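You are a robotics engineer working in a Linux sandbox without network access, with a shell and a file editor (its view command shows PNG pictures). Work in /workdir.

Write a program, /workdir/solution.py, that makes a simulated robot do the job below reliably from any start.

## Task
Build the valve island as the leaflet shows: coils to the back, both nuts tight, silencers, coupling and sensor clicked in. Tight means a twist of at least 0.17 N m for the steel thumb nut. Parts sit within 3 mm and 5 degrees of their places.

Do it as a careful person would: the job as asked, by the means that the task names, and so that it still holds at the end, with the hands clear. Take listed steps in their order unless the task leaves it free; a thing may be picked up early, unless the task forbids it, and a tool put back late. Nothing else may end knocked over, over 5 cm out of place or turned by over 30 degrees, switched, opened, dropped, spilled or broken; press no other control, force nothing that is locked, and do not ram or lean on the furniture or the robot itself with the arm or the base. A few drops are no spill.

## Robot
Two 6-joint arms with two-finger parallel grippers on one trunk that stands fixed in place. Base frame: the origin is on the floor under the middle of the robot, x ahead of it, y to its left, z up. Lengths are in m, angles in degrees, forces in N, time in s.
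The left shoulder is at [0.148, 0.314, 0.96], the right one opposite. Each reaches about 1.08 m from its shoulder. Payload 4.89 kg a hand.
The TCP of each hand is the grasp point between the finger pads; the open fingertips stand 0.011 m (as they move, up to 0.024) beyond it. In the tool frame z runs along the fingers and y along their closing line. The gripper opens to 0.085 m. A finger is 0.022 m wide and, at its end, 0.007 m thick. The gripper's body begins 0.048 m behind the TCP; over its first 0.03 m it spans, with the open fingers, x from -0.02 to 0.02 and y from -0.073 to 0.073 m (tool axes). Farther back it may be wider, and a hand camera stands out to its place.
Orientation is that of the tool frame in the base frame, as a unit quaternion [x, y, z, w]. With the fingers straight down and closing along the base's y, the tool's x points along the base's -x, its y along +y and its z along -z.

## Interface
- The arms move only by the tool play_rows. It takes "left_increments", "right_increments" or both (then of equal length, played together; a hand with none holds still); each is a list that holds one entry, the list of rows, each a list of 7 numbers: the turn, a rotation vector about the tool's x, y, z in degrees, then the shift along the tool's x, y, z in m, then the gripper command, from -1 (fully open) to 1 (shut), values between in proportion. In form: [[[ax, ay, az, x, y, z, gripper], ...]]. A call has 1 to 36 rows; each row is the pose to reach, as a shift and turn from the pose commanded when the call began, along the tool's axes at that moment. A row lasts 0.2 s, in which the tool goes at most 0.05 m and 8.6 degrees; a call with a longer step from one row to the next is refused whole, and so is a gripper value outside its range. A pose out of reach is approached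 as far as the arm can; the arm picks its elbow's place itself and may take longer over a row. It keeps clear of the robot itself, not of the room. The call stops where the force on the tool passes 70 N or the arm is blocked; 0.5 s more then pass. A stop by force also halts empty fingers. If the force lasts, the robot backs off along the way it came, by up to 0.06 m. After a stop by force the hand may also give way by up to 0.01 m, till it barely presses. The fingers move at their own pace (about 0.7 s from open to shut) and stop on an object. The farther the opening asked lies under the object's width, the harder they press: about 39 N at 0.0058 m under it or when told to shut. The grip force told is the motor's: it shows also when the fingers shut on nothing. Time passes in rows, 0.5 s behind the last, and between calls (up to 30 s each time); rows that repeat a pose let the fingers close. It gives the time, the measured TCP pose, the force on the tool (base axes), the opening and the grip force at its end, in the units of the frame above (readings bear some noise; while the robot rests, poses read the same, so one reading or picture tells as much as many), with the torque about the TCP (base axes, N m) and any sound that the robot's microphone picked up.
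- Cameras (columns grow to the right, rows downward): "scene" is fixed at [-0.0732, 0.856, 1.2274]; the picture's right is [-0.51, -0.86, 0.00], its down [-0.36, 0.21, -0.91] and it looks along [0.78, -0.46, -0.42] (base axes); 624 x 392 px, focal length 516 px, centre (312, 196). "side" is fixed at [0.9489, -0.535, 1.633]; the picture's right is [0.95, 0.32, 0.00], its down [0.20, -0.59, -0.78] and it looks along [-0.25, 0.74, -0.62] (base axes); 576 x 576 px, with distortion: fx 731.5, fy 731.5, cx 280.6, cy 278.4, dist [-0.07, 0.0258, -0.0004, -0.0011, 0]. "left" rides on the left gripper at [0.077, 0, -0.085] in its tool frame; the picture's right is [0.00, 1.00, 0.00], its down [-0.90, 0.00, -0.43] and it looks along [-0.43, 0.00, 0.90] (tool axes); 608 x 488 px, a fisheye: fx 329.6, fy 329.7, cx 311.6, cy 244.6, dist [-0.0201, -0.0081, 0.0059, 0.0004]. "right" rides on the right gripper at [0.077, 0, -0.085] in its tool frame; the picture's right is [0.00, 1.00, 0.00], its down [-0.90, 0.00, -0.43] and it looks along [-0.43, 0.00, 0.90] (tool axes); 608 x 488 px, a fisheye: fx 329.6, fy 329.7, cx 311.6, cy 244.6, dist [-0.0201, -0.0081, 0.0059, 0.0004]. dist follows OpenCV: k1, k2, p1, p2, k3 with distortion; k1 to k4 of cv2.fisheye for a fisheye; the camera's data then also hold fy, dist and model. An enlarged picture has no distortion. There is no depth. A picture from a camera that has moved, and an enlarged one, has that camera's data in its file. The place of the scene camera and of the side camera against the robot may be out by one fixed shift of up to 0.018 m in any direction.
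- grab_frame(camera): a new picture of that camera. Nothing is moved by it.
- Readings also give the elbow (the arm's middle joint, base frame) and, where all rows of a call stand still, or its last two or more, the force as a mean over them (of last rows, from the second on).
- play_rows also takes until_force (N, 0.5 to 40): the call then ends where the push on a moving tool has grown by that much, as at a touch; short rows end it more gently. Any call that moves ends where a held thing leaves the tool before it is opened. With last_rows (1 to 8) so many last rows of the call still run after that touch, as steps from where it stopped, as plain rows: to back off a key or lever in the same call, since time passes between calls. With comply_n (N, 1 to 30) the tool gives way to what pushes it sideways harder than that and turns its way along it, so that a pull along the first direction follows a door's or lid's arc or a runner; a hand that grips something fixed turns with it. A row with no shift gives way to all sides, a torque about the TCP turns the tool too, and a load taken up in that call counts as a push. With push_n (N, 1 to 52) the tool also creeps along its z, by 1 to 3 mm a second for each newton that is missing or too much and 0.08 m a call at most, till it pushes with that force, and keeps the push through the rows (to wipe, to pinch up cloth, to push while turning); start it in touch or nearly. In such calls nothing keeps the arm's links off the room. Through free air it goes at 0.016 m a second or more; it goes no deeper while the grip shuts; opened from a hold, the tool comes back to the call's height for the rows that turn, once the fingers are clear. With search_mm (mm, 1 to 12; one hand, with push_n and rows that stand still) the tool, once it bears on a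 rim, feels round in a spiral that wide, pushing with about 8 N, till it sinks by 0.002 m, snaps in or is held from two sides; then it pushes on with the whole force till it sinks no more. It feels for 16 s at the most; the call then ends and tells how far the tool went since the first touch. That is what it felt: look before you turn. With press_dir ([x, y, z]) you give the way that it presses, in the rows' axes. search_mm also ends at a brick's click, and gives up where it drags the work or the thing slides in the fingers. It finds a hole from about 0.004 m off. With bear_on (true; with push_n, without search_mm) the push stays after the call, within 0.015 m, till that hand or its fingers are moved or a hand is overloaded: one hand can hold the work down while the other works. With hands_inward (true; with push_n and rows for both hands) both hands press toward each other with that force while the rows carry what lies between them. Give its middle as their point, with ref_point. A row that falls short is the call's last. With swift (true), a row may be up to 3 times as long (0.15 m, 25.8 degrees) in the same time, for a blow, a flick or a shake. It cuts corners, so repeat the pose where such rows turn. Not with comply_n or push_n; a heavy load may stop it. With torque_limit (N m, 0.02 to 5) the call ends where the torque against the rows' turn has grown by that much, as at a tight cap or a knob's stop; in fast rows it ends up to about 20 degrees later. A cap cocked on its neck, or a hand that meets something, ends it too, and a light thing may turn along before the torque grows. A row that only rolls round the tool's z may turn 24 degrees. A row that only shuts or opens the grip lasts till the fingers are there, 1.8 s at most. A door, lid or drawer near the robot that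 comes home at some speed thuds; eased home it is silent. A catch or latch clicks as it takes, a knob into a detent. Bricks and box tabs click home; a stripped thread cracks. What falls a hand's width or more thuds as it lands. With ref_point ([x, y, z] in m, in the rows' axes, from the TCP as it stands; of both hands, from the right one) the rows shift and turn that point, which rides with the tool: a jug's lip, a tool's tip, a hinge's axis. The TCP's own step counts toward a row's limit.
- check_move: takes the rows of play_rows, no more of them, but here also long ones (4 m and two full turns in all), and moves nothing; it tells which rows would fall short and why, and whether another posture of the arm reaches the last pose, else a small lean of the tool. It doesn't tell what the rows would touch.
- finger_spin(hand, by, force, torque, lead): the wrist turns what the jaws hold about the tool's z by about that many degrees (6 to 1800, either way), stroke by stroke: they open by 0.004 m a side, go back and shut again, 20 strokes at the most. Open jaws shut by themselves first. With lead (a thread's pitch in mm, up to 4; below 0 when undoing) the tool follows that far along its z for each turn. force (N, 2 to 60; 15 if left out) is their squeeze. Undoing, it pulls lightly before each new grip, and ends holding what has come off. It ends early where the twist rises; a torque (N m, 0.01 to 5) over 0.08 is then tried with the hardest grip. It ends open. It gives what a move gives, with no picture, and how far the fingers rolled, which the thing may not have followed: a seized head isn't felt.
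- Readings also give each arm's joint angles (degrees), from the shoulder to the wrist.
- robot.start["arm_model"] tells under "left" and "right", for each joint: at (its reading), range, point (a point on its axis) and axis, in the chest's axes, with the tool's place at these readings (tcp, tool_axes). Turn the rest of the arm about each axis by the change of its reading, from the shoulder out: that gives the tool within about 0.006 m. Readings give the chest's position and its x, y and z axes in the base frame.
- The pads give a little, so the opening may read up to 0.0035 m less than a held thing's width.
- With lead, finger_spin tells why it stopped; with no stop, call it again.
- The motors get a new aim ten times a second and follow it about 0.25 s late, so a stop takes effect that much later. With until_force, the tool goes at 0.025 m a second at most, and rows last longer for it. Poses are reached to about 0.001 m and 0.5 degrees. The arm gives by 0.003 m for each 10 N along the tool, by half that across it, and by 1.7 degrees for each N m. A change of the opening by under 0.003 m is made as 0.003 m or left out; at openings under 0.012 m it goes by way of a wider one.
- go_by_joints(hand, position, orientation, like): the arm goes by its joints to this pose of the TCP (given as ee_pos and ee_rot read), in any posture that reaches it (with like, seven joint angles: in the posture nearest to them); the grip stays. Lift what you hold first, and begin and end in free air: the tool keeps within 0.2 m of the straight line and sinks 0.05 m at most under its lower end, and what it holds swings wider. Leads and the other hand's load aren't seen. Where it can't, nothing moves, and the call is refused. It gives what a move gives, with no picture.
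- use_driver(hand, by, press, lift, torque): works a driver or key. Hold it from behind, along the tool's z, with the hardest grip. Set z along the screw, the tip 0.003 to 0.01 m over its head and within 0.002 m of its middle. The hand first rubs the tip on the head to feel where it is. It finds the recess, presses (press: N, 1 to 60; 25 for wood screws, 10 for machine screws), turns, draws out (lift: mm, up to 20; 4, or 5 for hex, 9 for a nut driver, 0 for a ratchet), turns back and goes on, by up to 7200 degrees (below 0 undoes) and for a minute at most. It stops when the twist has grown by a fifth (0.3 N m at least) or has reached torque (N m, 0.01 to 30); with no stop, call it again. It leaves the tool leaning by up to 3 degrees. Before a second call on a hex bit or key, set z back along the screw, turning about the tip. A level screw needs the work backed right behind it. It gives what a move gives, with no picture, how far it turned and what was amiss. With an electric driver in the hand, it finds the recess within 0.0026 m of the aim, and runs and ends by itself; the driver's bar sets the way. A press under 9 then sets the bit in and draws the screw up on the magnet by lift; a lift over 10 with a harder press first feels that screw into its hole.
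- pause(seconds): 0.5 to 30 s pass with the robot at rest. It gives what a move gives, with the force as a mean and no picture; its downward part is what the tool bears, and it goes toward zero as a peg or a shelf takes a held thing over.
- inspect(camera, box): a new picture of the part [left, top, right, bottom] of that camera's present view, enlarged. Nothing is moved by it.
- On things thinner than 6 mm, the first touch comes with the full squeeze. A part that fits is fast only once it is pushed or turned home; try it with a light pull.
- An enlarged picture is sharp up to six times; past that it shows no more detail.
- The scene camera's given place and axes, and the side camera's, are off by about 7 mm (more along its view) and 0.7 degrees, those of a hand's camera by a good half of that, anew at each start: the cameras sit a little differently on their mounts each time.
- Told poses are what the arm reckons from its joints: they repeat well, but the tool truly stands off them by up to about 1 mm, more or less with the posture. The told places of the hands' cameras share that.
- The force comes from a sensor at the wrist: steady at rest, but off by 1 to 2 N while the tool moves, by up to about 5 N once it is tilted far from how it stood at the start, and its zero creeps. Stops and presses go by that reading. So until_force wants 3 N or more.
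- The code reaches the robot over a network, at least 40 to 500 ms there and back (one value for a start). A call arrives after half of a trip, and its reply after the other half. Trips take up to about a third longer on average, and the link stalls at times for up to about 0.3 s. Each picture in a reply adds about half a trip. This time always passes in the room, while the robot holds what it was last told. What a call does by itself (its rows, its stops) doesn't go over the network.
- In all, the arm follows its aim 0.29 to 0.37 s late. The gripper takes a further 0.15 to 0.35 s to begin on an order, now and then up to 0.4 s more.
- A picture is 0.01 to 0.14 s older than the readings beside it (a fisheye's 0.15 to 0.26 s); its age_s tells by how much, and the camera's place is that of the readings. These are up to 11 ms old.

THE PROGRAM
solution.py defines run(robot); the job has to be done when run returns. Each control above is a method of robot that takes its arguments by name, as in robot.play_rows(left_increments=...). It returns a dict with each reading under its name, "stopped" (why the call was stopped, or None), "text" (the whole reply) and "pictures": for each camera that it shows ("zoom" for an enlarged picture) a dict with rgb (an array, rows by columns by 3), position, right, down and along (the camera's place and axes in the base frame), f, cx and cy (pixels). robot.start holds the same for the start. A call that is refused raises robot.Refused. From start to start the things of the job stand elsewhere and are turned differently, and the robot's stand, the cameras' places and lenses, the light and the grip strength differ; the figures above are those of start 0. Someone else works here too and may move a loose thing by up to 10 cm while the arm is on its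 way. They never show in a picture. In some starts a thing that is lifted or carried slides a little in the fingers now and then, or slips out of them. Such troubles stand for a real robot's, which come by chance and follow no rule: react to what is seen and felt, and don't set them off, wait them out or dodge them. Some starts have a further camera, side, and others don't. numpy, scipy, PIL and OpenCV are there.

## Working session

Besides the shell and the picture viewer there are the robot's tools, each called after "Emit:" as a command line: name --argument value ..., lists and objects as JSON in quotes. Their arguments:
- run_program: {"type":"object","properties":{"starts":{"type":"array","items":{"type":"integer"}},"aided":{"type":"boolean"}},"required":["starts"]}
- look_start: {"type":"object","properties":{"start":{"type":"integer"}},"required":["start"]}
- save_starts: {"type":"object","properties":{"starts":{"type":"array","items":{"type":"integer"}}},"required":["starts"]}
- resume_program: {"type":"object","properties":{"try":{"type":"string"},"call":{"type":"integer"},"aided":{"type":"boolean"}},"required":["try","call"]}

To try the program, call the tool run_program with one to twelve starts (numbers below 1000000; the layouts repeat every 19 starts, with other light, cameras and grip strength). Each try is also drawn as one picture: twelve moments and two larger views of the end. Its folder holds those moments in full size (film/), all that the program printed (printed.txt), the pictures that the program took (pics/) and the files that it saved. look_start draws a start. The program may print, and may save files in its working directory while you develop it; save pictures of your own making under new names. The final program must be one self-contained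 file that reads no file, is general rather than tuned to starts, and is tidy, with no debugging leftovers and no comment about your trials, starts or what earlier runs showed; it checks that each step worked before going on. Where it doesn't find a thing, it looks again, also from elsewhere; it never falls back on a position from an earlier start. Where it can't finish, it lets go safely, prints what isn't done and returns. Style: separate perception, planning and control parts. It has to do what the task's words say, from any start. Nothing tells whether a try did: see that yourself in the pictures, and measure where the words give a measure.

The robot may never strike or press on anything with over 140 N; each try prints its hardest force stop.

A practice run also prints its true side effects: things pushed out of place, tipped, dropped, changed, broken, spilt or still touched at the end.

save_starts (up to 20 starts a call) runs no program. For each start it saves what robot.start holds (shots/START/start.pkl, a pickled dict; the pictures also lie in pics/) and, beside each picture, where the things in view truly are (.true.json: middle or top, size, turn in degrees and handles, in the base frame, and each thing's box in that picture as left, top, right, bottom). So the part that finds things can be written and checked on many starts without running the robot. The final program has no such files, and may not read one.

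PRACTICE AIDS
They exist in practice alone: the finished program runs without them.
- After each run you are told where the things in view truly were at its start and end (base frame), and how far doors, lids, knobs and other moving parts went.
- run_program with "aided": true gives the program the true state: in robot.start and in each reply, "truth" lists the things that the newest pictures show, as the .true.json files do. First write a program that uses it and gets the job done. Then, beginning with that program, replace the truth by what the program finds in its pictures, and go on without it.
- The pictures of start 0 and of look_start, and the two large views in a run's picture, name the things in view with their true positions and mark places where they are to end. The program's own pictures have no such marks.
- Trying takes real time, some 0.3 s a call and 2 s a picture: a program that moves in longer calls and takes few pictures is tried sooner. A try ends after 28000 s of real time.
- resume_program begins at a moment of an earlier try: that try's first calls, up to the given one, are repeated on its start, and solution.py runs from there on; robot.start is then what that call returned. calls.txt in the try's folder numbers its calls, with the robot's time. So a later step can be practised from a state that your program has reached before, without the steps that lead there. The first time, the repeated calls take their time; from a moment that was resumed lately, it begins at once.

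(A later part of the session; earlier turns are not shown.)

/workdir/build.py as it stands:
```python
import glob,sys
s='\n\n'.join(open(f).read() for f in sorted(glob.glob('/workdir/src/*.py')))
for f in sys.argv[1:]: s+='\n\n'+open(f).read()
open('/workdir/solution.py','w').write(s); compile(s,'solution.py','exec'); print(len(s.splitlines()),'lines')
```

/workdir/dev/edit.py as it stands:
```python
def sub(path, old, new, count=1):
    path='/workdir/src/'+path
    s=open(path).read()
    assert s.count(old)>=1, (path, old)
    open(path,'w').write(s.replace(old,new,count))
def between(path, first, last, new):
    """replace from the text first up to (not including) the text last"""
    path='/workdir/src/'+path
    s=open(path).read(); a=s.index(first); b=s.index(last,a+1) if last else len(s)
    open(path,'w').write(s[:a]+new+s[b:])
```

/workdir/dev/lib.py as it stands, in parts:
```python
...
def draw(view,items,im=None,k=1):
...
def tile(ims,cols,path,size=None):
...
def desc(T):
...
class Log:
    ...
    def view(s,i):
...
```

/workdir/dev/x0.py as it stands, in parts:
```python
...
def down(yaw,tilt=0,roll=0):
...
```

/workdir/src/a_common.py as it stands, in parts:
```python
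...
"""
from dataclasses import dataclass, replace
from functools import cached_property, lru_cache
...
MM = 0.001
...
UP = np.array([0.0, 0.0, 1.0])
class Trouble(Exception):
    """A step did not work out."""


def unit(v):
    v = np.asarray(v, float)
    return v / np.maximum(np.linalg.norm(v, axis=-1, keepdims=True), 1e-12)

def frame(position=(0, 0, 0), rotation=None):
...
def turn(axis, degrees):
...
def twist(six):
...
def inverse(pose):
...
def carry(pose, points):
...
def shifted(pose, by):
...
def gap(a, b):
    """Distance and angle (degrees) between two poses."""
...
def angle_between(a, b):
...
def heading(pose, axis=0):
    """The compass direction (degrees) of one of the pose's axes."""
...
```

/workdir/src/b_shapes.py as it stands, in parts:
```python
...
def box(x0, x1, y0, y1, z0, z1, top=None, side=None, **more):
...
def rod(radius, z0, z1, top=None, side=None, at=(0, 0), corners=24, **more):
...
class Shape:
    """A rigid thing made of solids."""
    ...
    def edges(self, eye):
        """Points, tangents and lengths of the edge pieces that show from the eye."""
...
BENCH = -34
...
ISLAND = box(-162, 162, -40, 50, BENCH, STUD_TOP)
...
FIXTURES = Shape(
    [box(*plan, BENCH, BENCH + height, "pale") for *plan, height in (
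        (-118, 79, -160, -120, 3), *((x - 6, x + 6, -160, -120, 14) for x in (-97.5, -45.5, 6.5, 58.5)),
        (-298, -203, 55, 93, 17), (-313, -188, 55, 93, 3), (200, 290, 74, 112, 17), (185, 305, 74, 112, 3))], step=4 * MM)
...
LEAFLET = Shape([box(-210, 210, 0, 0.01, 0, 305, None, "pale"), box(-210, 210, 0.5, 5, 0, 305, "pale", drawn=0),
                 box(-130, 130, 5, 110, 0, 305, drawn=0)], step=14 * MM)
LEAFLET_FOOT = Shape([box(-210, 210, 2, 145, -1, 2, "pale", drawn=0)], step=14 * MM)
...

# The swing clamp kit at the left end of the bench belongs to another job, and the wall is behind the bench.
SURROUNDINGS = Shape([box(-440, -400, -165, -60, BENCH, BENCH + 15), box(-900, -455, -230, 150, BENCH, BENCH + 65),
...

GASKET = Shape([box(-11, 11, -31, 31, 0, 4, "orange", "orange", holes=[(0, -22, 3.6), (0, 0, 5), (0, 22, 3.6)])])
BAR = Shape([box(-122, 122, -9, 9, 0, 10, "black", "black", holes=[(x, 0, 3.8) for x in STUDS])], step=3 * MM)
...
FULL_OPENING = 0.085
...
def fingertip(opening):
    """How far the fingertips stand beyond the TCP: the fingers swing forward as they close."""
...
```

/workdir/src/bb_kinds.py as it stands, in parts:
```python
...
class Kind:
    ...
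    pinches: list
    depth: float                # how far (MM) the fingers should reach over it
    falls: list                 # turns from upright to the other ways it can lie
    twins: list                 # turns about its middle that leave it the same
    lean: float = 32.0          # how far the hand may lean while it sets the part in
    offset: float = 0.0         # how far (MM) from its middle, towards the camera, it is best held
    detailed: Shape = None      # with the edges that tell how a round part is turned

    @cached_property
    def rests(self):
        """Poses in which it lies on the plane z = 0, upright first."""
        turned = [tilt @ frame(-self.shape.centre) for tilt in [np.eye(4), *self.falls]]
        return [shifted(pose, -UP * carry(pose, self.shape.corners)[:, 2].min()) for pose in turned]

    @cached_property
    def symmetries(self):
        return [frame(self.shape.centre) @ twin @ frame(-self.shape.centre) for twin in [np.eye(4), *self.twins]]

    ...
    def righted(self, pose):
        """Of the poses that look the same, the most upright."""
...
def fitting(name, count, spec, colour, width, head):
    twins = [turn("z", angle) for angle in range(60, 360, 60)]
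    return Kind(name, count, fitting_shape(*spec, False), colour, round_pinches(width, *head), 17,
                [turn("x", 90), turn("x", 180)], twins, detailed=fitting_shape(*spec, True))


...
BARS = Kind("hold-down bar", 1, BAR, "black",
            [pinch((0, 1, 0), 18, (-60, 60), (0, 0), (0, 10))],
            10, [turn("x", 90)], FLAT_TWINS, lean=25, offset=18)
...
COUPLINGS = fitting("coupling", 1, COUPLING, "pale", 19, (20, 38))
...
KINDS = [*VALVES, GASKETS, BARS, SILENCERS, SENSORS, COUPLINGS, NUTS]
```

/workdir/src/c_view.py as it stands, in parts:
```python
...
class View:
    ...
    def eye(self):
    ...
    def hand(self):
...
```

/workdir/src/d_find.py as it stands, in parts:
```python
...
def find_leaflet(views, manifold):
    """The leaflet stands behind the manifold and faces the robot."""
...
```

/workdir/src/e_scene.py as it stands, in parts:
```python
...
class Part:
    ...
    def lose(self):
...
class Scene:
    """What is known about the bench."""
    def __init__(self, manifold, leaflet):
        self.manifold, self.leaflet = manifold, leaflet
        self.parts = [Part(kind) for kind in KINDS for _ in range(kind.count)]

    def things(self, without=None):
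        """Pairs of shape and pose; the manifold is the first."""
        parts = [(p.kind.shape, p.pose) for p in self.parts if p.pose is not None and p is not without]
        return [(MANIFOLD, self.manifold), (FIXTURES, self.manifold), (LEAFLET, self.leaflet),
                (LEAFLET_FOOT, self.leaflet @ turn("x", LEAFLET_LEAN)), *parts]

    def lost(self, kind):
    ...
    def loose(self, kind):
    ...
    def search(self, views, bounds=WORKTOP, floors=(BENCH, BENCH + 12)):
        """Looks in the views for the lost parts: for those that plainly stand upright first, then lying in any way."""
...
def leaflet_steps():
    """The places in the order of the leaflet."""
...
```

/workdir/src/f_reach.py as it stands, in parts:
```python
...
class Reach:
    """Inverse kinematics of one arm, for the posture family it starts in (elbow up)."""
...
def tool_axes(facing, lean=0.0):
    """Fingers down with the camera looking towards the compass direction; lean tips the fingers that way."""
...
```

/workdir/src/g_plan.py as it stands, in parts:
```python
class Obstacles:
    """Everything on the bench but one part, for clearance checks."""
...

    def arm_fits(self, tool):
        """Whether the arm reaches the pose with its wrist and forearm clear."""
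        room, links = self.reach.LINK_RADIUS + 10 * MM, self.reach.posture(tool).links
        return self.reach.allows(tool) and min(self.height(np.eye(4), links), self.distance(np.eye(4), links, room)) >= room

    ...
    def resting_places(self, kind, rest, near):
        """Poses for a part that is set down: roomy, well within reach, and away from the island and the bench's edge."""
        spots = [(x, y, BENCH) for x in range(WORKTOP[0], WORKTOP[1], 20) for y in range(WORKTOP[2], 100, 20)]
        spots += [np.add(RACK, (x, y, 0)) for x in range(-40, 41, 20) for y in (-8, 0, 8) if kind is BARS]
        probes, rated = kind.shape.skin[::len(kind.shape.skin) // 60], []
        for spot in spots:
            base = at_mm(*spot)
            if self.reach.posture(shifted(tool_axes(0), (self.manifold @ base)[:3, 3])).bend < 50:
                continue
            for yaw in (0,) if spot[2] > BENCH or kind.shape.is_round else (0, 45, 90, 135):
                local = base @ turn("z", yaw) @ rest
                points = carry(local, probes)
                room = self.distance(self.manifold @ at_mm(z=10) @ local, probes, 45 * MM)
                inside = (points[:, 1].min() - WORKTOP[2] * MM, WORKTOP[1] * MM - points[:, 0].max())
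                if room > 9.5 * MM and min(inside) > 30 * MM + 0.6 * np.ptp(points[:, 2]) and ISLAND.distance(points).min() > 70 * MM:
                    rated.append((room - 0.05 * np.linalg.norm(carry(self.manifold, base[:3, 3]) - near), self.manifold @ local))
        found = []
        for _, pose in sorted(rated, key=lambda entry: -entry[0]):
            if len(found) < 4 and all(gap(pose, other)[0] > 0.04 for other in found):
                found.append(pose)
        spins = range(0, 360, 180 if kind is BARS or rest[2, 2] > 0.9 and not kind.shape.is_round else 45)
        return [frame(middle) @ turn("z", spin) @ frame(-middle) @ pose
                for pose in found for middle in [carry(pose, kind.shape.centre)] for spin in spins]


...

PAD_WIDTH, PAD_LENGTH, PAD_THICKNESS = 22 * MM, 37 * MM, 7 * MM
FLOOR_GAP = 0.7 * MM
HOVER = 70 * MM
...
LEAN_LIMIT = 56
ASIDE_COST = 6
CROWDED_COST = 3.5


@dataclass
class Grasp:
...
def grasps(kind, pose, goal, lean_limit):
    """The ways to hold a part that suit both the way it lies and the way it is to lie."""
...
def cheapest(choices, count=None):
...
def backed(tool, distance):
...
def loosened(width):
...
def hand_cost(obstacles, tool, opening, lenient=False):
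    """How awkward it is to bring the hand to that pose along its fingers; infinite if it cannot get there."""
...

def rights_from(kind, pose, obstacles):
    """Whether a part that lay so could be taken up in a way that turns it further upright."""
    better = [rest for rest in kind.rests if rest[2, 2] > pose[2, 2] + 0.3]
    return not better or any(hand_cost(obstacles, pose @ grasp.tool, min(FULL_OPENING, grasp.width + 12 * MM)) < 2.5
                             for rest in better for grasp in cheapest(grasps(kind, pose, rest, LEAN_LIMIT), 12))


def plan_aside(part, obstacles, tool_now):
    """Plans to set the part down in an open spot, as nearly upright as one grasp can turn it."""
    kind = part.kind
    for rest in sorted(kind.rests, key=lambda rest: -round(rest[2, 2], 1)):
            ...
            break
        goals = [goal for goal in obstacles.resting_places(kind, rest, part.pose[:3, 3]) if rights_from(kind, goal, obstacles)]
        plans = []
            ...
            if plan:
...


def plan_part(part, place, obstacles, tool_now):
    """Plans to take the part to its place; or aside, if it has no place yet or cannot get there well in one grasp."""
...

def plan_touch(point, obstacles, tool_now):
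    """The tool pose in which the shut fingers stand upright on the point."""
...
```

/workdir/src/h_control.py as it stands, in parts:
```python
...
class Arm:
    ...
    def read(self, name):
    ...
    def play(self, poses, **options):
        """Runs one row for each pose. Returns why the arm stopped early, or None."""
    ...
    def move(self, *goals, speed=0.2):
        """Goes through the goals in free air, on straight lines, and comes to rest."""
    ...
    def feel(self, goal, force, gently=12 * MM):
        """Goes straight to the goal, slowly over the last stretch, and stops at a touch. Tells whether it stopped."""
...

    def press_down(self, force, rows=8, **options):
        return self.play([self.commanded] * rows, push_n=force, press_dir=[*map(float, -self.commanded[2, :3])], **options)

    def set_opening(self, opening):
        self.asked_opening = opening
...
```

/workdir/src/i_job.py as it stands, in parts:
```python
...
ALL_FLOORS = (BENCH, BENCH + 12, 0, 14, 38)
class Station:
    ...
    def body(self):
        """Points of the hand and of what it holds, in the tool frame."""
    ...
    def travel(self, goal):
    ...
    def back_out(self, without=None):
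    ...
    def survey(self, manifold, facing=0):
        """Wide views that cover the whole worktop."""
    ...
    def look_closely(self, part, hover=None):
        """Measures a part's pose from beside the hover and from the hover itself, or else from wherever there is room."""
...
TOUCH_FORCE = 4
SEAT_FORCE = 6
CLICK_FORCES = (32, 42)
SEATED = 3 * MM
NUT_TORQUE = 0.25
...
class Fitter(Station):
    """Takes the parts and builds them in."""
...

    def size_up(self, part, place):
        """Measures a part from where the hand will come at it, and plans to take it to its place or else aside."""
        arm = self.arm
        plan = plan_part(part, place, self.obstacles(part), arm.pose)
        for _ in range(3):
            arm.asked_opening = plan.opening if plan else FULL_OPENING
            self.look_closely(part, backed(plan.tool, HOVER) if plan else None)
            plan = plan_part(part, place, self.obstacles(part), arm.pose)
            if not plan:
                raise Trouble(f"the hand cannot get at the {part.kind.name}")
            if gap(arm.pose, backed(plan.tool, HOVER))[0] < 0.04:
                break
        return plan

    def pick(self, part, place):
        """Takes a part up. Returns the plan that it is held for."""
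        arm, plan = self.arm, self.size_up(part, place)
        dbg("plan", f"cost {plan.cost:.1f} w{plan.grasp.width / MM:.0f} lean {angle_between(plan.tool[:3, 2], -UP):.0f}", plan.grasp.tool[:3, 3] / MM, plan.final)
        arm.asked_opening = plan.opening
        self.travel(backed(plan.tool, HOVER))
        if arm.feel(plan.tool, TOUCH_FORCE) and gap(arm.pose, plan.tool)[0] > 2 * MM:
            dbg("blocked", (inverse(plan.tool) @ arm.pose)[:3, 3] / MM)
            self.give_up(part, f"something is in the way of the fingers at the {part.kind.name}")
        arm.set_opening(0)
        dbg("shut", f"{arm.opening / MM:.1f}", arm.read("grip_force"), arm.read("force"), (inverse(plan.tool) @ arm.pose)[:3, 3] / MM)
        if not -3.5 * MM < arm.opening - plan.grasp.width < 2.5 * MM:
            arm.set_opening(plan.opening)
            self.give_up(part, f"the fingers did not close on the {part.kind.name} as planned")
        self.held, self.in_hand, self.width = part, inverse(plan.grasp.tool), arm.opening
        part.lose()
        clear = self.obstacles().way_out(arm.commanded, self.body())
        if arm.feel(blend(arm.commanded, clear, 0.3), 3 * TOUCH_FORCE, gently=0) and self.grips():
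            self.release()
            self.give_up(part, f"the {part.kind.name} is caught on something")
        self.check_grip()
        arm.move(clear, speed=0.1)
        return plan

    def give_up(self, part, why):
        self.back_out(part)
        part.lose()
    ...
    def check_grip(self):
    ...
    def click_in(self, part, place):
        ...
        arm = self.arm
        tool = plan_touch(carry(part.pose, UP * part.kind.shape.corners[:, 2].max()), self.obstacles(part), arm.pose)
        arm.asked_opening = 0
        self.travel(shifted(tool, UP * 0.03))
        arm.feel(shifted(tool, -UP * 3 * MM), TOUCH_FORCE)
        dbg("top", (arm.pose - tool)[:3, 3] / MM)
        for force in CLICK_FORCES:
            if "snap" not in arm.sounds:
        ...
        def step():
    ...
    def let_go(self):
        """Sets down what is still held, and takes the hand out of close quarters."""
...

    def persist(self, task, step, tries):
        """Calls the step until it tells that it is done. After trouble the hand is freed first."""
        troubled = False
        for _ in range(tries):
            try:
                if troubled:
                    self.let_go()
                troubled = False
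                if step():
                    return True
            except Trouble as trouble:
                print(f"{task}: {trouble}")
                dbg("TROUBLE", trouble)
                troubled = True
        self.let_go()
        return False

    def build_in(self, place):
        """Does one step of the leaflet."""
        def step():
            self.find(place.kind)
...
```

```bash
cd /workdir && for s in 1011 1022 1016 1023 1025; do echo "--- $s"; grep -B4 -A4 "^TROUBLE" runs/014_start$s/dbg.txt | cut -c1-190; done; python3 - <<'E'
import pickle,numpy as np
for s,i0 in ((1022,None),(1011,None),(1009,None)):
    L=pickle.load(open(f'/workdir/runs/014_start{s}/log.pkl','rb'))
    for i in range(2,len(L)):
        r=L[i][2]
        if isinstance(r,dict) and 'left_opening' in r and L[i][0]=='play_rows':
            prev=[l[2] for l in L[:i] if 'left_opening' in l[2]][-1]
            if prev['left_grip_force']>15 and r['left_grip_force']>10 and prev['left_opening']-r['left_opening']>0.004: print(s,i,prev['left_ee_pos'],r['left_ee_pos'],prev['left_opening'],r['left_opening'],r.get('stopped'),r.get('heard'))
E
```

```text
--- 1011
close thumb nut 0.95 s0.95 c1.00 [817.2 221.2 719.3] yaw -56.9 tilt 0.0 moved [0.49 0.33 0.05] ERR [ 0.66  1.01 -0.7 ] tyaw 123.0 ttilt 0
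plan cost 0.5 w24 lean 0 [ 0.    0.   27.86] True
shut 24.1 41.4 [-0.2, 0.1, 0.5] [-0.06  0.25 -0.24]
   #362 play_rows {'until_force': 12} -> r 6: the held thing left the tool; the commanded pose is now the measu {}
TROUBLE the thumb nut slipped out of the fingers
search thumb nut False 0.81 [296.4  -8.7 -35.1] yaw -7.5 tilt 0.0
close thumb nut 0.96 s0.96 c1.00 [816.7 221.8 720.4] yaw -56.6 tilt 0.0 moved [-0.34  0.15  1.76] ERR [-0.06  1.06  0.42] tyaw 123.0 ttilt 0
plan cost 0.6 w24 lean 0 [ 0.    0.   27.86] True
shut 24.8 41.7 [-0.2, -0.2, 0.6] [ 0.03 -0.69  0.38]
--- 1022
close gasket 0.92 s0.92 c1.00 [489.2 468.  728.4] yaw 126.8 tilt 37.1 moved [-0.13 -0.14  0.18] ERR [ 0.35  0.08 -1.02] tyaw -53.0 ttilt 37
plan cost 4.5 w62 lean 37 [-4.    0.   18.95] True
shut 61.9 38.7 [-1.0, -2.0, -0.6] [-0.22  0.17 -0.34]
   #113 play_rows {} -> r 9: the held thing left the tool; the commanded pose is now the measu {}
TROUBLE stopped in row 9 (left hand): the held thing left the tool; the commanded pose is now the measured one
search gasket False 0.79 [-55.1 -96.2 -32.9] yaw 133.2 tilt 4.7
close gasket 1.00 s1.00 c0.99 [577.2 478.7 720.8] yaw 87.9 tilt 4.2 moved [-0.11  0.18 -0.08] ERR [ 0.27  0.05 -1.23] tyaw 88.0 ttilt 177
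plan cost 3.0 w22 lean 22 [  0.   -13.36  27.  ] True
shut 22.0 39.3 [0.5, -0.4, 1.2] [ 0.1  -0.37 -0.6 ]
--
down [ 0.17  0.14 -1.15] [-0.3, -0.2, 2.9]
placed 0.84 [-0.08 -0.87  0.17] [-1.53 -0.17 -0.34] ERR [-0.02 -0.02  0.08] tyaw -45.0 ttilt 0
== yellow valve  call 198 t 501 cpu 96 rss 278
close yellow valve 0.28 s0.41 c0.50 [711.7 251.2 719.6] yaw -102.0 tilt 2.6 moved [ 0.61  2.58 -0.28] ERR [-87.41  23.24  -0.13] tyaw -117.0 ttilt 0
TROUBLE the yellow valve is not where it was seen
search yellow valve False 0.75 [ 287.4 -183.   -34.9] yaw -72.2 tilt 0.2
close yellow valve 0.77 s0.77 c0.98 [758.1 175.2 719.1] yaw -116.9 tilt 0.3 moved [0.43 0.42 0.23] ERR [-0.3   0.91 -0.64] tyaw -117.0 ttilt 0
plan cost 0.4 w21 lean 10 [ 0.    4.14 40.49] True
shut 22.0 38.6 [-0.3, 0.6, 0.9] [-0.07  0.14  0.12]
--- 1016
== right nut  call 355 t 794 cpu 120 rss 279
close thumb nut 0.96 s0.96 c1.00 [891.4 278.3 719.1] yaw -58.2 tilt 0.0 moved [-0.32  0.04  0.78] ERR [-0.65 -0.17 -0.94] tyaw -118.0 ttilt 0
plan cost 0.6 w24 lean 0 [ 0.    0.   27.86] True
shut 0.0 26.7 [-0.9, 0.0, -0.1] [-0.55 -0.08 -0.09]
TROUBLE the fingers did not close on the thumb nut as planned
search thumb nut False 0.81 [260.1  40.  -33.7] yaw -1.4 tilt 0.0
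close thumb nut 0.95 s0.95 c1.00 [896.6 352.8 719.1] yaw -48.9 tilt 0.0 moved [ 0.34  0.08 -0.66] ERR [-0.86  0.23 -0.93] tyaw -109.0 ttilt 0
plan cost 0.6 w24 lean 0 [ 0.    0.   27.86] True
shut 23.9 33.1 [-1.3, 0.5, 0.1] [-0.01  0.36 -0.47]
--- 1023
in hand 0.79 s0.79 c0.78 [ 0.59 -0.48 -0.86] [-0.97  0.23  0.28] ERR [ 0.38 -1.13  0.55] tyaw 45.0 ttilt 0 base s0.00 seen 0.00
   #130 play_rows {'until_force': 4} -> r 9: TOUCH; the commanded pose now lies on the row's line, as far alon {}
== blue valve  call 132 t 291 cpu 75 rss 281
close blue valve 0.29 s0.42 c0.50 [862.6 347.7 754.2] yaw 13.9 tilt 176.3 moved [-0.12  0.67 34.63] ERR [-61.95 -15.72  -5.74] tyaw -149.0 ttilt 0
TROUBLE the blue valve is not where it was seen
search blue valve False 0.76 [300.1  24.6 -34.8] yaw -104.5 tilt 0.1
close blue valve 0.86 s0.86 c0.94 [914.2 313.2 719.4] yaw -149.2 tilt 0.2 moved [0.19 0.35 0.49] ERR [-0.11  0.11 -0.27] tyaw -149.0 ttilt 0
plan cost 0.4 w21 lean 10 [ 0.    4.32 41.48] True
shut 22.0 41.1 [-0.7, -0.5, 0.2] [-0.12  0.36  0.36]
--- 1025
== yellow valve  call 173 t 373 cpu 81 rss 281
close yellow valve 0.74 s0.74 c0.87 [758.6 298.8 719.7] yaw 135.5 tilt 1.5 moved [-0.43  0.64  0.08] ERR [-0.47 -0.11 -0.14] tyaw 136.0 ttilt 0
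plan cost 0.7 w21 lean 11 [ 0.    4.14 40.49] True
shut 0.0 26.1 [1.3, -0.1, 0.3] [ 0.46  0.09 -0.44]
TROUBLE the fingers did not close on the yellow valve as planned
search yellow valve False 0.77 [240.4 -55.5 -33.2] yaw -172.4 tilt 3.8
close yellow valve 0.72 s0.72 c0.92 [814.1 299.6 720.5] yaw 142.7 tilt 0.9 moved [-1.53  1.14 -0.22] ERR [-0.43 -0.54  0.74] tyaw 143.0 ttilt 0
plan cost 2.0 w21 lean 9 [  0.   -16.35  40.63] True
shut 22.1 34.6 [1.1, 0.4, 0.9] [0.2  0.14 0.2 ]
1011 362 [0.8174, 0.2214, 0.7474] [0.8174, 0.2216, 0.7683] 0.0241 0.0 stopped in row 6 (left hand): the held thing left the tool; the commanded pose is now the measured one None
1009 271 [0.5458, 0.8045, 0.7876] [0.5456, 0.804, 0.8347] 0.0206 0.0 stopped in row 4 (left hand): the held thing left the tool; the commanded pose is now the measured one None
```

```bash
cd /workdir && cp -r src /tmp/src_014 && python3 - <<'E'
exec(open('dev/edit.py').read())
between('b_shapes.py',"# The swing clamp kit at the left end","GASKET = Shape",'''# The swing clamp kit at the left end of the bench belongs to another job.
OTHER_KIT = Shape(
    [box(*plan, BENCH, BENCH + height, colour) for *plan, height, colour in (
        (-432, -408, -163, -90, 14, "red"), (-580, -461, -81, -41, 3, "pale"), (-566, -476, -81, -41, 18, "pale"),
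        (-580, -461, 9, 49, 3, "pale"), (-566, -476, 9, 49, 40, "pale"))]
    + [rod(radius, BENCH, BENCH + height, colour, at=(x, y)) for x, y, radius, height, colour in (
        (-420, -81, 16.5, 14, "red"), (-533, -141, 14, 25, "black"), (-499, -61, 10, 41, "yellow"),
        (-546, -61, 10, 41, "blue"), (-498, 29, 9, 66, "orange"), (-546, 29, 11, 56, "pale"))], step=4 * MM)

# The other job's clamp and leaflet, and the wall behind the bench.
SURROUNDINGS = Shape([box(-900, -610, -120, 20, BENCH, BENCH + 130), box(-900, -478, 150, 350, BENCH, BENCH + 290),
                      box(-900, 700, 350, 400, BENCH, 900)], step=50 * MM)
WORKTOP = (-520, 372, -222, 310)

''')
sub('e_scene.py',"(FIXTURES, self.manifold), (LEAFLET, self.leaflet),\n                (LEAFLET_FOOT,","(FIXTURES, self.manifold), (OTHER_KIT, self.manifold),\n                (LEAFLET, self.leaflet), (LEAFLET_FOOT,")
sub('e_scene.py',"        self.parts = [Part(kind)","        self.leaflet_moved = False\n        self.parts = [Part(kind)")
sub('g_plan.py',"for x in range(WORKTOP[0], WORKTOP[1], 20) for y in range(WORKTOP[2], 100, 20)]","for x in range(-380, 361, 20) for y in range(-200, 100, 20)]")
sub('bb_kinds.py',"twins, detailed=","twins, lean=45, detailed=")
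between('bb_kinds.py',"        turned = [tilt @ frame","    @cached_property\n    def symm",'''        return [self.resting(tilt) for tilt in [np.eye(4), *self.falls]]

    def resting(self, tilt):
        pose = tilt @ frame(-self.shape.centre)
        return shifted(pose, -UP * carry(pose, self.shape.corners)[:, 2].min())

''')
between('g_plan.py',"def rights_from(","def plan_aside",'''def can_take(kind, pose, obstacles):
    """Whether a part that lay so could be taken up with ease; in a way that rights it, unless it is upright."""
    rests = [rest for rest in kind.rests if rest[2, 2] > pose[2, 2] + 0.3] or kind.rests[:1]
    return any(hand_cost(obstacles, pose @ grasp.tool, min(FULL_OPENING, grasp.width + 12 * MM)) < 2.5
               for rest in rests for grasp in cheapest(grasps(kind, pose, rest, LEAN_LIMIT), 24))


''')
sub('g_plan.py',"if rights_from(kind, goal, obstacles)]","if can_take(kind, goal, obstacles)]")
between('g_plan.py',"def plan_touch(",None,'''def plan_touch(part, obstacles, tool_now):
    """The tool pose in which the shut fingers stand upright on top of the part's middle."""
    shape = part.kind.shape
    points, middle = carry(part.pose, shape.skin), carry(part.pose, shape.centre)
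    middle[2] = points[np.linalg.norm((points - middle)[:, :2], axis=1) < PAD_WIDTH / 2, 2].max()
    tools = [shifted(tool_axes(facing), middle + UP * fingertip(0)) for facing in range(0, 360, 15)]
    return min(tools, key=lambda tool: hand_cost(obstacles, tool, 0) + gap(tool_now, tool)[1] / 180)


def slides(part, obstacles, tool_now):
    """The shifts by which fingers on top of the part can slide it over the bench, shortest first."""
    yield np.zeros(3)
    shape, lifted = part.kind.shape, shifted(part.pose, UP * 2 * MM)
    would_topple = part.kind.detailed and abs(part.pose[2, 2]) > 0.7
    if would_topple or obstacles.height(part.pose, shape.corners) > 4 * MM:
        return
    tool, room = plan_touch(part, obstacles, tool_now), obstacles.distance(lifted, shape.skin, 1.5 * MM) - 0.5 * MM
    for distance in (12 * MM, 25 * MM, 45 * MM):
        for angle in range(0, 360, 45):
            by = turn("z", heading(obstacles.manifold) + angle)[:3, 0] * distance
            if obstacles.is_inland(shifted(part.pose, by), shape.corners, 15 * MM) and all(
                    obstacles.distance(shifted(lifted, by * share), shape.skin, 2 * MM) > room
                    and hand_cost(obstacles, shifted(tool, by * share), 0) < np.inf for share in (1, 0.7, 0.4, 0.1)):
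                yield by


def plan_freeing(part, scene, reach, tool_now):
    """For a part that the hand cannot get at: how far to push the leaflet back, and how to slide the part then."""
    for push in (0,) if scene.leaflet_moved else (0, LEAFLET_PUSH):
        changed = copy(scene)
        changed.leaflet = shifted(scene.leaflet, scene.manifold[:3, 1] * push)
        obstacles = Obstacles(changed, reach, part)
        for by in slides(part, obstacles, tool_now):
            if (push or by.any()) and can_take(part.kind, shifted(part.pose, by), obstacles):
                return push, by
    raise Trouble(f"the hand cannot get at the {part.kind.name}")


def plan_leaflet_touch(leaflet, obstacles):
    """The tool pose in which the shut fingers are just short of the leaflet's middle, low down."""
    axes = tool_axes(heading(leaflet, 1), 15)
    for height in (22, 45, 70):
        tool = shifted(axes, carry(leaflet, np.array([0, -LEAFLET_GAP, height * MM])) - axes[:3, 2] * fingertip(0))
        if hand_cost(obstacles, tool, 0) < np.inf:
            return tool
    raise Trouble("the hand cannot get at the leaflet")


def plan_rest(kind, in_hand, width, obstacles, tool_now):
    """A pose in an open spot in which the part can be set down just as it lies in the hand."""
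    as_it_hangs = kind.resting(frame(rotation=(tool_now @ in_hand)[:3, :3]))
    for rest in [*sorted(kind.rests, key=lambda rest: (rest @ inverse(in_hand))[2, 2]), as_it_hangs]:
        for goal in obstacles.resting_places(kind, rest, tool_now[:3, 3]):
            if hand_cost(obstacles, goal @ inverse(in_hand), loosened(width), lenient=True) < np.inf:
                return goal
    raise Trouble(f"there is no spot to set the {kind.name} down")
''')
sub('g_plan.py',"CROWDED_COST = 3.5\n","CROWDED_COST = 3.5\nLEAFLET_GAP = 18 * MM\nLEAFLET_PUSH = 24 * MM\n")
sub('g_plan.py',"PAD_WIDTH, PAD_LENGTH, PAD_THICKNESS = 22 * MM, 37 * MM, 7 * MM","PAD_WIDTH, PAD_THICKNESS = 22 * MM, 7 * MM")
sub('g_plan.py','''    def arm_fits(self, tool):''','''    def is_inland(self, pose, points, margin):
        """Whether the points keep that far from the bench's front and right edges."""
        points = carry(self.to_bench @ pose, points)
        return min(points[:, 1].min() - WORKTOP[2] * MM, WORKTOP[1] * MM - points[:, 0].max()) > margin

    def arm_fits(self, tool):''')
sub('g_plan.py','''                inside = (points[:, 1].min() - WORKTOP[2] * MM, WORKTOP[1] * MM - points[:, 0].max())
                if room > 9.5 * MM and min(inside) > 30 * MM + 0.6 * np.ptp(points[:, 2]) and ISLAND.distance(points).min() > 70 * MM:
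''','''                is_safe = self.is_inland(self.manifold, points, 30 * MM + 0.6 * np.ptp(points[:, 2]))
                if room > 9.5 * MM and is_safe and ISLAND.distance(points).min() > 70 * MM:
''')
sub('a_common.py',"from dataclasses import","from copy import copy\nfrom dataclasses import")
sub('a_common.py','''    """A step did not work out."""
''','''    """A step did not work out."""


# What a step can end in: trouble on the bench, or pictures and readings that the sums can make nothing of.
FAILURES = (Trouble, ValueError, IndexError, cv2.error)
''')
between('h_control.py',"    def press_down(","    def set_opening",'''    def press_down(self, force, drag=(0, 0, 0), **options):
        """Pushes straight down with the force, and meanwhile moves sideways by the drag."""
        shares = np.r_[np.zeros(5), np.linspace(0, 1, 3 + int(np.linalg.norm(drag) / (2 * MM)))]
        poses = [shifted(self.commanded, np.multiply(drag, share)) for share in shares]
        self.play(poses, push_n=force, press_dir=[*map(float, -self.commanded[2, :3])], **options)

''')
between('i_job.py',"    def size_up(","    def pick(",'''    def size_up(self, part, place):
        """Measures a part from where the hand will come at it, and plans to take it to its place or else aside."""
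        arm = self.arm
        plan = plan_part(part, place, self.obstacles(part), arm.pose)
        for _ in range(4):
            arm.asked_opening = plan.opening if plan else FULL_OPENING
            self.look_closely(part, backed(plan.tool, HOVER) if plan else None)
            plan = plan_part(part, place, self.obstacles(part), arm.pose)
            if not plan:
                self.free_up(part)
                plan = plan_part(part, place, self.obstacles(part), arm.pose)
            elif gap(arm.pose, backed(plan.tool, HOVER))[0] < 0.04:
                return plan
        raise Trouble(f"no firm plan was found for the {part.kind.name}")

    def free_up(self, part):
        """Gives the hand room at a part: pushes the leaflet back a little, slides the part, or both."""
        arm, scene = self.arm, self.scene
        push, by = plan_freeing(part, scene, arm.reach, arm.pose)
        dbg("freeing", push, by @ scene.manifold[:3, :3] / MM)
        if push:
            tool = plan_leaflet_touch(scene.leaflet, self.obstacles())
            arm.asked_opening, scene.leaflet_moved = 0, True
            self.travel(backed(tool, HOVER))
            if not arm.feel(tool, TOUCH_FORCE):
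                arm.feel(shifted(tool, scene.manifold[:3, 1] * (push + LEAFLET_GAP - PAD_WIDTH / 2)), SEAT_FORCE, gently=1)
            arm.move(tool, backed(tool, HOVER), speed=0.1)
            scene.leaflet = find_leaflet(self.survey(scene.manifold), scene.manifold).pose
            dbg("leaflet", desc(inverse(scene.manifold) @ scene.leaflet))
        if by.any():
            self.touch(part)
            arm.press_down(SLIDE_FORCE, drag=by)
            part.pose = shifted(part.pose, by)
            self.back_out(part)

    def touch(self, part):
        """Sets the shut fingers lightly on top of a part. Returns the tool pose in which they were to meet it."""
        arm = self.arm
        tool = plan_touch(part, self.obstacles(part), arm.pose)
        arm.asked_opening = 0
        self.travel(shifted(tool, UP * 0.03))
        arm.feel(shifted(tool, -UP * 3 * MM), TOUCH_FORCE)
        dbg("top", (arm.pose - tool)[:3, 3] / MM)
        return tool

''')
sub('i_job.py','''        tool = plan_touch(carry(part.pose, UP * part.kind.shape.corners[:, 2].max()), self.obstacles(part), arm.pose)
        arm.asked_opening = 0
        self.travel(shifted(tool, UP * 0.03))
        arm.feel(shifted(tool, -UP * 3 * MM), TOUCH_FORCE)
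        dbg("top", (arm.pose - tool)[:3, 3] / MM)
        for force''','''        tool = self.touch(part)
        for force''')
sub('i_job.py',"SEAT_FORCE = 6\n","SEAT_FORCE = 6\nSLIDE_FORCE = 8\n")
between('i_job.py',"    def persist(","    def build_in(",'''    def persist(self, task, step, tries):
        """Calls the step until it tells that it is done, or keeps failing alike. After trouble the hand is freed first."""
        troubles = [None]
        for _ in range(tries):
            try:
                if troubles[-1]:
                    self.let_go()
                if step():
                    return True
                troubles.append(None)
            except FAILURES as trouble:
                print(f"{task}: {trouble}")
                dbg("TROUBLE", trouble, "" if isinstance(trouble, Trouble) else _tb.format_exc())
                troubles.append(str(trouble))
                if troubles[-5:] == troubles[-1:] * 5:
                    break
        self.let_go()
        return False

''')
sub('i_job.py',"    except Trouble as trouble:\n        filled","    except FAILURES as trouble:\n        filled")
sub('i_job.py',"    except Trouble as trouble:\n        print(f\"The hand","    except FAILURES as trouble:\n        print(f\"The hand")
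E
cat > dev/t20.py <<'E'
exec(open('/workdir/dev/lib.py').read())
def dbg(*a): print('   ',*a)
L=Log('runs/014_start1009'); ims=[draw(L.view(i),[(OTHER_KIT,L.M)],k=1.5)[:480,100:800] for i in (315,317)]
L1=Log('runs/014_start1011'); i=[i for i in range(1,36) if L1.L[i][0]=='grab_frame'][0]; ims.append(draw(L1.view(i),[(OTHER_KIT,L1.M)],k=1.5)[100:580,0:700])
L2=Log('runs/014_start1022'); i=[i for i in range(1,36) if L2.L[i][0]=='grab_frame'][0]; ims.append(draw(L2.view(i),[(OTHER_KIT,L2.M)],k=1.5)[100:580,0:700])
tile(ims,2,'/tmp/m.png')
sc=L.scene('coupling'); st=list(L.S.values())[0]['start']; reach=Reach(st['arm_model']['left'],frame(st['chest position']))
part=sc.loose(COUPLINGS)[0]; x,y,_=carry(inverse(L.M),part.pose[:3,3])/MM; part.lose(); t=time.time()
sc.search([L.view(i) for i in (315,317,319,321)],bounds=(x-160,x+160,y-160,y+160),floors=ALL_FLOORS); print(time.time()-t, carry(part.pose,COUPLINGS.shape.centre))
now=shifted(tool_axes(45),L.M[:3,3]+[0,0,.15]); steps=leaflet_steps()
def show(plan):
    a,b=plan.tool,plan.goal@plan.grasp.tool; print(f"cost {plan.cost:.1f} lean {angle_between(a[:3,2],-UP):.0f}/{angle_between(b[:3,2],-UP):.0f}",plan.final,carry(plan.grasp.tool,[0,0,fingertip(plan.grasp.width)])*1000)
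t=time.time(); p=plan_part(part,steps[11],Obstacles(sc,reach,part),now); print(time.time()-t)
if p: show(p)
else:
    push,by=plan_freeing(part,sc,reach,now); print(push,by@L.M[:3,:3],time.time()-t); part.pose=shifted(part.pose,by); show(plan_part(part,steps[11],Obstacles(sc,reach,part),now))
L=Log('runs/014_start1021'); sc=L.scene('blue valve'); part=sc.loose(BARS)[0]; t=time.time()
push,by=plan_freeing(part,sc,reach,now); print(push,by@L.M[:3,:3],time.time()-t)
print(desc(inverse(L.M)@plan_leaflet_touch(sc.leaflet,Obstacles(sc,reach))))
part.pose=shifted(part.pose,by); sc.leaflet=shifted(sc.leaflet,L.M[:3,1]*push); show(plan_part(part,None,Obstacles(sc,reach,part),now))
E
python3 dev/t20.py
```

```text
    search coupling True 0.72 [-415.25  -29.65  -23.85] yaw -44.78 tilt 90.01
6.455502986907959 [0.35 0.78 0.73]
2.907072067260742
cost 7.1 lean 18/18 False [ 0.59 -2.19 29.4 ]
0.024 [0.   0.01 0.  ] 2.013664484024048
[-54.64  89.49  18.11] yaw -91.24 tilt 165.00
cost 7.1 lean 10/10 False [-17.65   0.     8.55]
```

View /tmp/m.png

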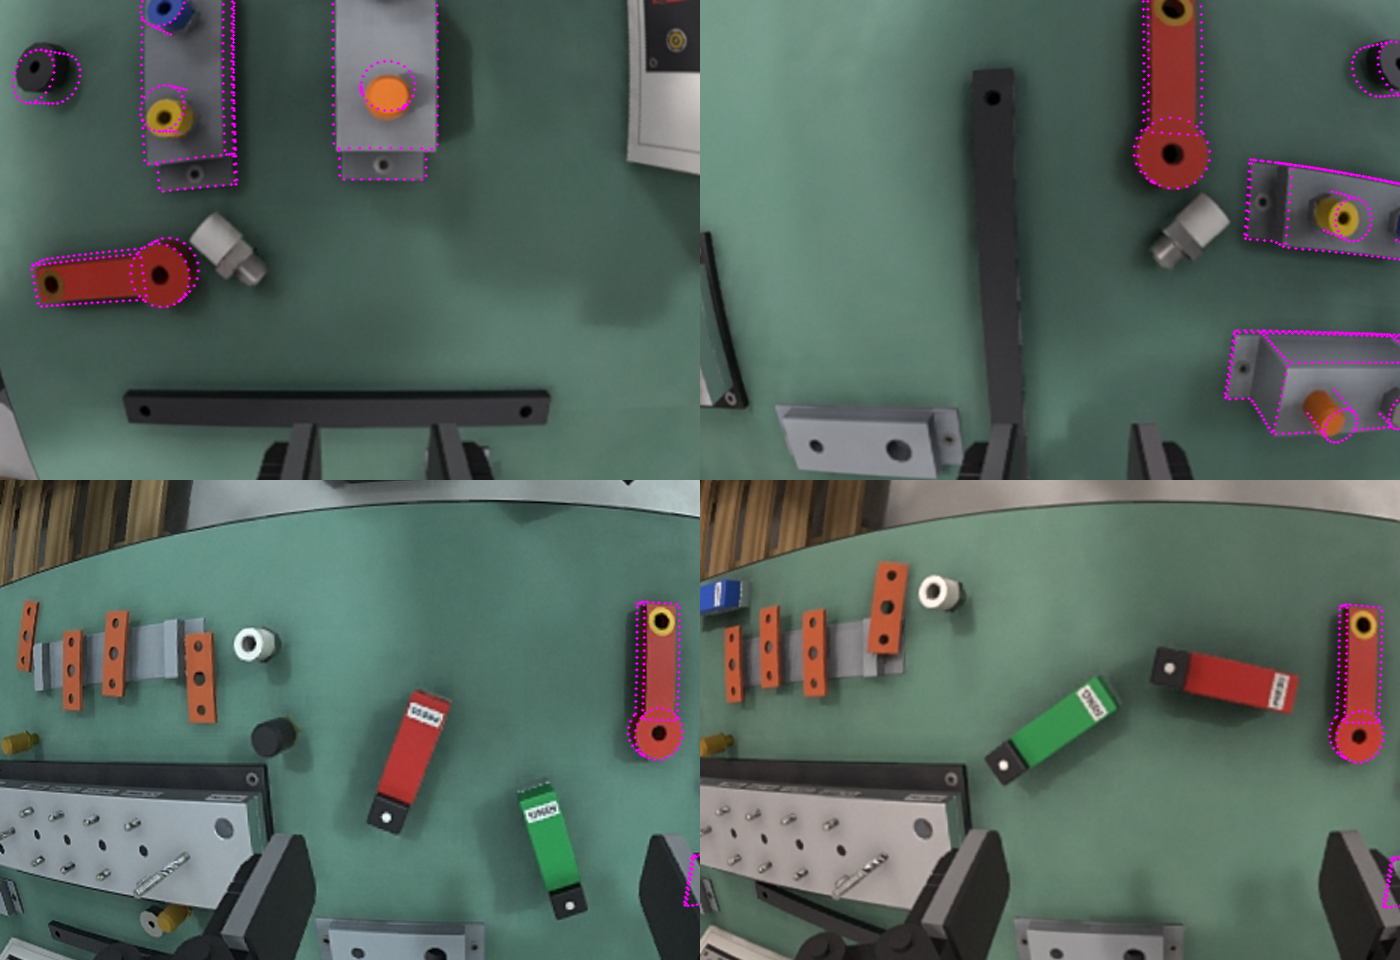

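```bash
cd /workdir && python3 - <<'E'
exec(open('dev/edit.py').read())
sub('b_shapes.py','''(-533, -141, 14, 25, "black"), (-499, -61, 10, 41, "yellow"),
        (-546, -61, 10, 41, "blue"), (-498, 29, 9, 66, "orange"), (-546, 29, 11, 56, "pale"))''','''(-534, -143, 14, 25, "black"), (-496, -61, 10, 41, "yellow"),
        (-545, -61, 10, 41, "blue"), (-496, 29, 9, 66, "orange"), (-545, 29, 11, 56, "pale"))''')
E
cat > dev/drop.py <<'E'
DROP_P=0.33
_seen_parts=set(); _real_pick=Fitter.pick; _rng=[]
def _pick(job,part,place):
    plan=_real_pick(job,part,place)
    if not _rng: _rng.append(np.random.default_rng(int(job.scene.manifold[0,3]*1e7)))
    rng=_rng[0]; first=id(part) not in _seen_parts; _seen_parts.add(id(part))
    if first and rng.random()<DROP_P:
        arm=job.arm; goal=shifted(plan.goal@plan.grasp.tool,UP*0.06)
        share=rng.choice([0,0.2,0.45,0.7]); a=rng.uniform(0,6.28)
        pose=job.arm.reach.between(arm.commanded,goal,share)@twist(np.r_[0,0,0,np.cos(a)*.25,np.sin(a)*.25,0])
        if job.obstacles().room(pose,job.body(),10*MM)>=10*MM and job.obstacles().is_inland(pose,np.zeros((1,3)),0.07):
            job.travel(pose); arm.set_opening(job.width+0.012); arm.set_opening(0)
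            dbg('DROPPED',part.kind.name,desc(inverse(job.scene.manifold)@arm.pose@job.in_hand))
            job.check_grip()
    return plan
Fitter.pick=_pick
E
python3 build.py dev/log.py dev/drop.py && python3 dev/names.py && timeout 500 python3 dev/det.py runs/014_start1022 runs/014_start1009 2>&1 | tail -5; timeout 400 python3 dev/plan.py runs/007_start6 runs/008_start195 runs/007_start4 | cut -c1-170
```

```text
2330 lines
unused: ['_sys', 'valve']
unused methods: []
15 runs/014_start1022 37s []
2 runs/014_start1009 28s []
6
   coupling        2.5s cost 12.7/6.5 w19 o31 lean 43/50 cant 2 tip [ 0. -1. 28.] ASIDE [-260.  -20.  -34.]-45
5
   *hold-down bar  1.3s cost 6.5/0.2 w18 o30 lean 10/10 cant 0 tip [-19.   0.   3.] ASIDE [-360.   80.  -34.]90
   yellow valve    2.6s cost 2.9/0.4 w21 o28 lean 10/10 cant -0 tip [ 0. -0. 17.] 
   left nut        2.7s cost 7.0/0.8 w24 o36 lean 20/20 cant -0 tip [-1.  2.  4.] ASIDE [320. -80. -34.]-90
4
   gasket 1        0.8s cost 2.9/2.8 w22 o34 lean 10/10 cant -0 tip [ 0. 16.  3.] 
   *hold-down bar  9.0s cost 7.8/0.3 w18 o30 lean 12/10 cant 7 tip [18.  0.  6.] ASIDE [-360.  -80.  -34.]-45
   *silencer       7.0s cost 7.5/1.5 w16 o28 lean 10/10 cant -0 tip [ 0. -1. 25.] ASIDE [ 140. -140.  -34.]-45
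```

```bash
cd /workdir && cat > dev/t21.py <<'E'
exec(open('/workdir/dev/lib.py').read())
st=pickle.load(open('shots/0/start.pkl','rb')); reach=Reach(st['arm_model']['left'],frame(st['chest position']))
M,L,P=pickle.load(open('runs/007_start6/det.pkl','rb')); sc=Scene(M,L); steps=leaflet_steps()
for n,p in P:
    k=[k for k in KINDS if k.name==n][0]; sc.lost(k)[0].pose=k.righted(p)
for pl in steps[:11]:
    part=sc.loose(pl.kind)[0]; part.pose=M@pl.pose; part.place=pl
part=sc.loose(COUPLINGS)[0]; print(desc(inverse(M)@part.pose)); now=shifted(tool_axes(45),M[:3,3]+[0,0,.15])
ob=Obstacles(sc,reach,part)
goals=[M@steps[11].pose@t for t in COUPLINGS.symmetries]
for g in cheapest(grasps(COUPLINGS,part.pose,goals[0],50),10):
    t=part.pose@g.tool
    print(f"{g.cost:.1f} lean {angle_between(t[:3,2],-UP):.0f}/{angle_between((goals[0]@g.tool)[:3,2],-UP):.0f}",carry(g.tool,[0,0,fingertip(g.width)])*1000,f"pick {hand_cost(ob,t,.031):.1f}",np.array([hand_cost(ob,x@g.tool,.026) for x in goals]))
E
python3 dev/t21.py
```

```text
[-298.11   26.54  -23.21] yaw 0.59 tilt 93.30
7.1 lean 43/50 [ 0.   -1.23 27.97] pick inf [ inf 0.21 0.01 0.04  inf  inf]
7.1 lean 43/50 [ 0.   -1.23 27.97] pick 0.0 [ inf 0.09 0.45 0.31  inf  inf]
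7.4 lean 46/47 [ 0.   -0.8  28.25] pick inf [ inf 0.2  0.01 0.04  inf  inf]
7.4 lean 46/47 [ 0.   -0.8  28.25] pick inf [ inf 0.1  0.45 0.3   inf  inf]
7.4 lean 48/45 [ 0.   -0.53 28.47] pick inf [ inf 0.19 0.01 0.04  inf  inf]
7.4 lean 48/45 [ 0.   -0.53 28.47] pick inf [ inf 0.1  0.45 0.3   inf  inf]
7.7 lean 46/47 [ 0.   -0.07 28.93] pick inf [ inf 0.2  0.01 0.04  inf  inf]
7.7 lean 46/47 [ 0.   -0.07 28.93] pick inf [ inf 0.1  0.45 0.3   inf  inf]
7.8 lean 43/50 [ 0.   -0.46 28.61] pick inf [ inf 0.21 0.01 0.04  inf  inf]
7.8 lean 43/50 [ 0.   -0.46 28.61] pick 0.0 [ inf 0.09 0.45 0.31  inf  inf]
```

```bash
cd /workdir && sed -i 's/twins, lean=45, detailed=/twins, lean=50, detailed=/' src/bb_kinds.py && python3 build.py dev/log.py dev/drop.py && timeout 400 python3 dev/plan.py runs/007_start6 | cut -c1-170
```

```text
2330 lines
6
   coupling        2.2s cost 7.3/7.1 w19 o31 lean 43/50 cant 2 tip [ 0. -1. 28.] 
```

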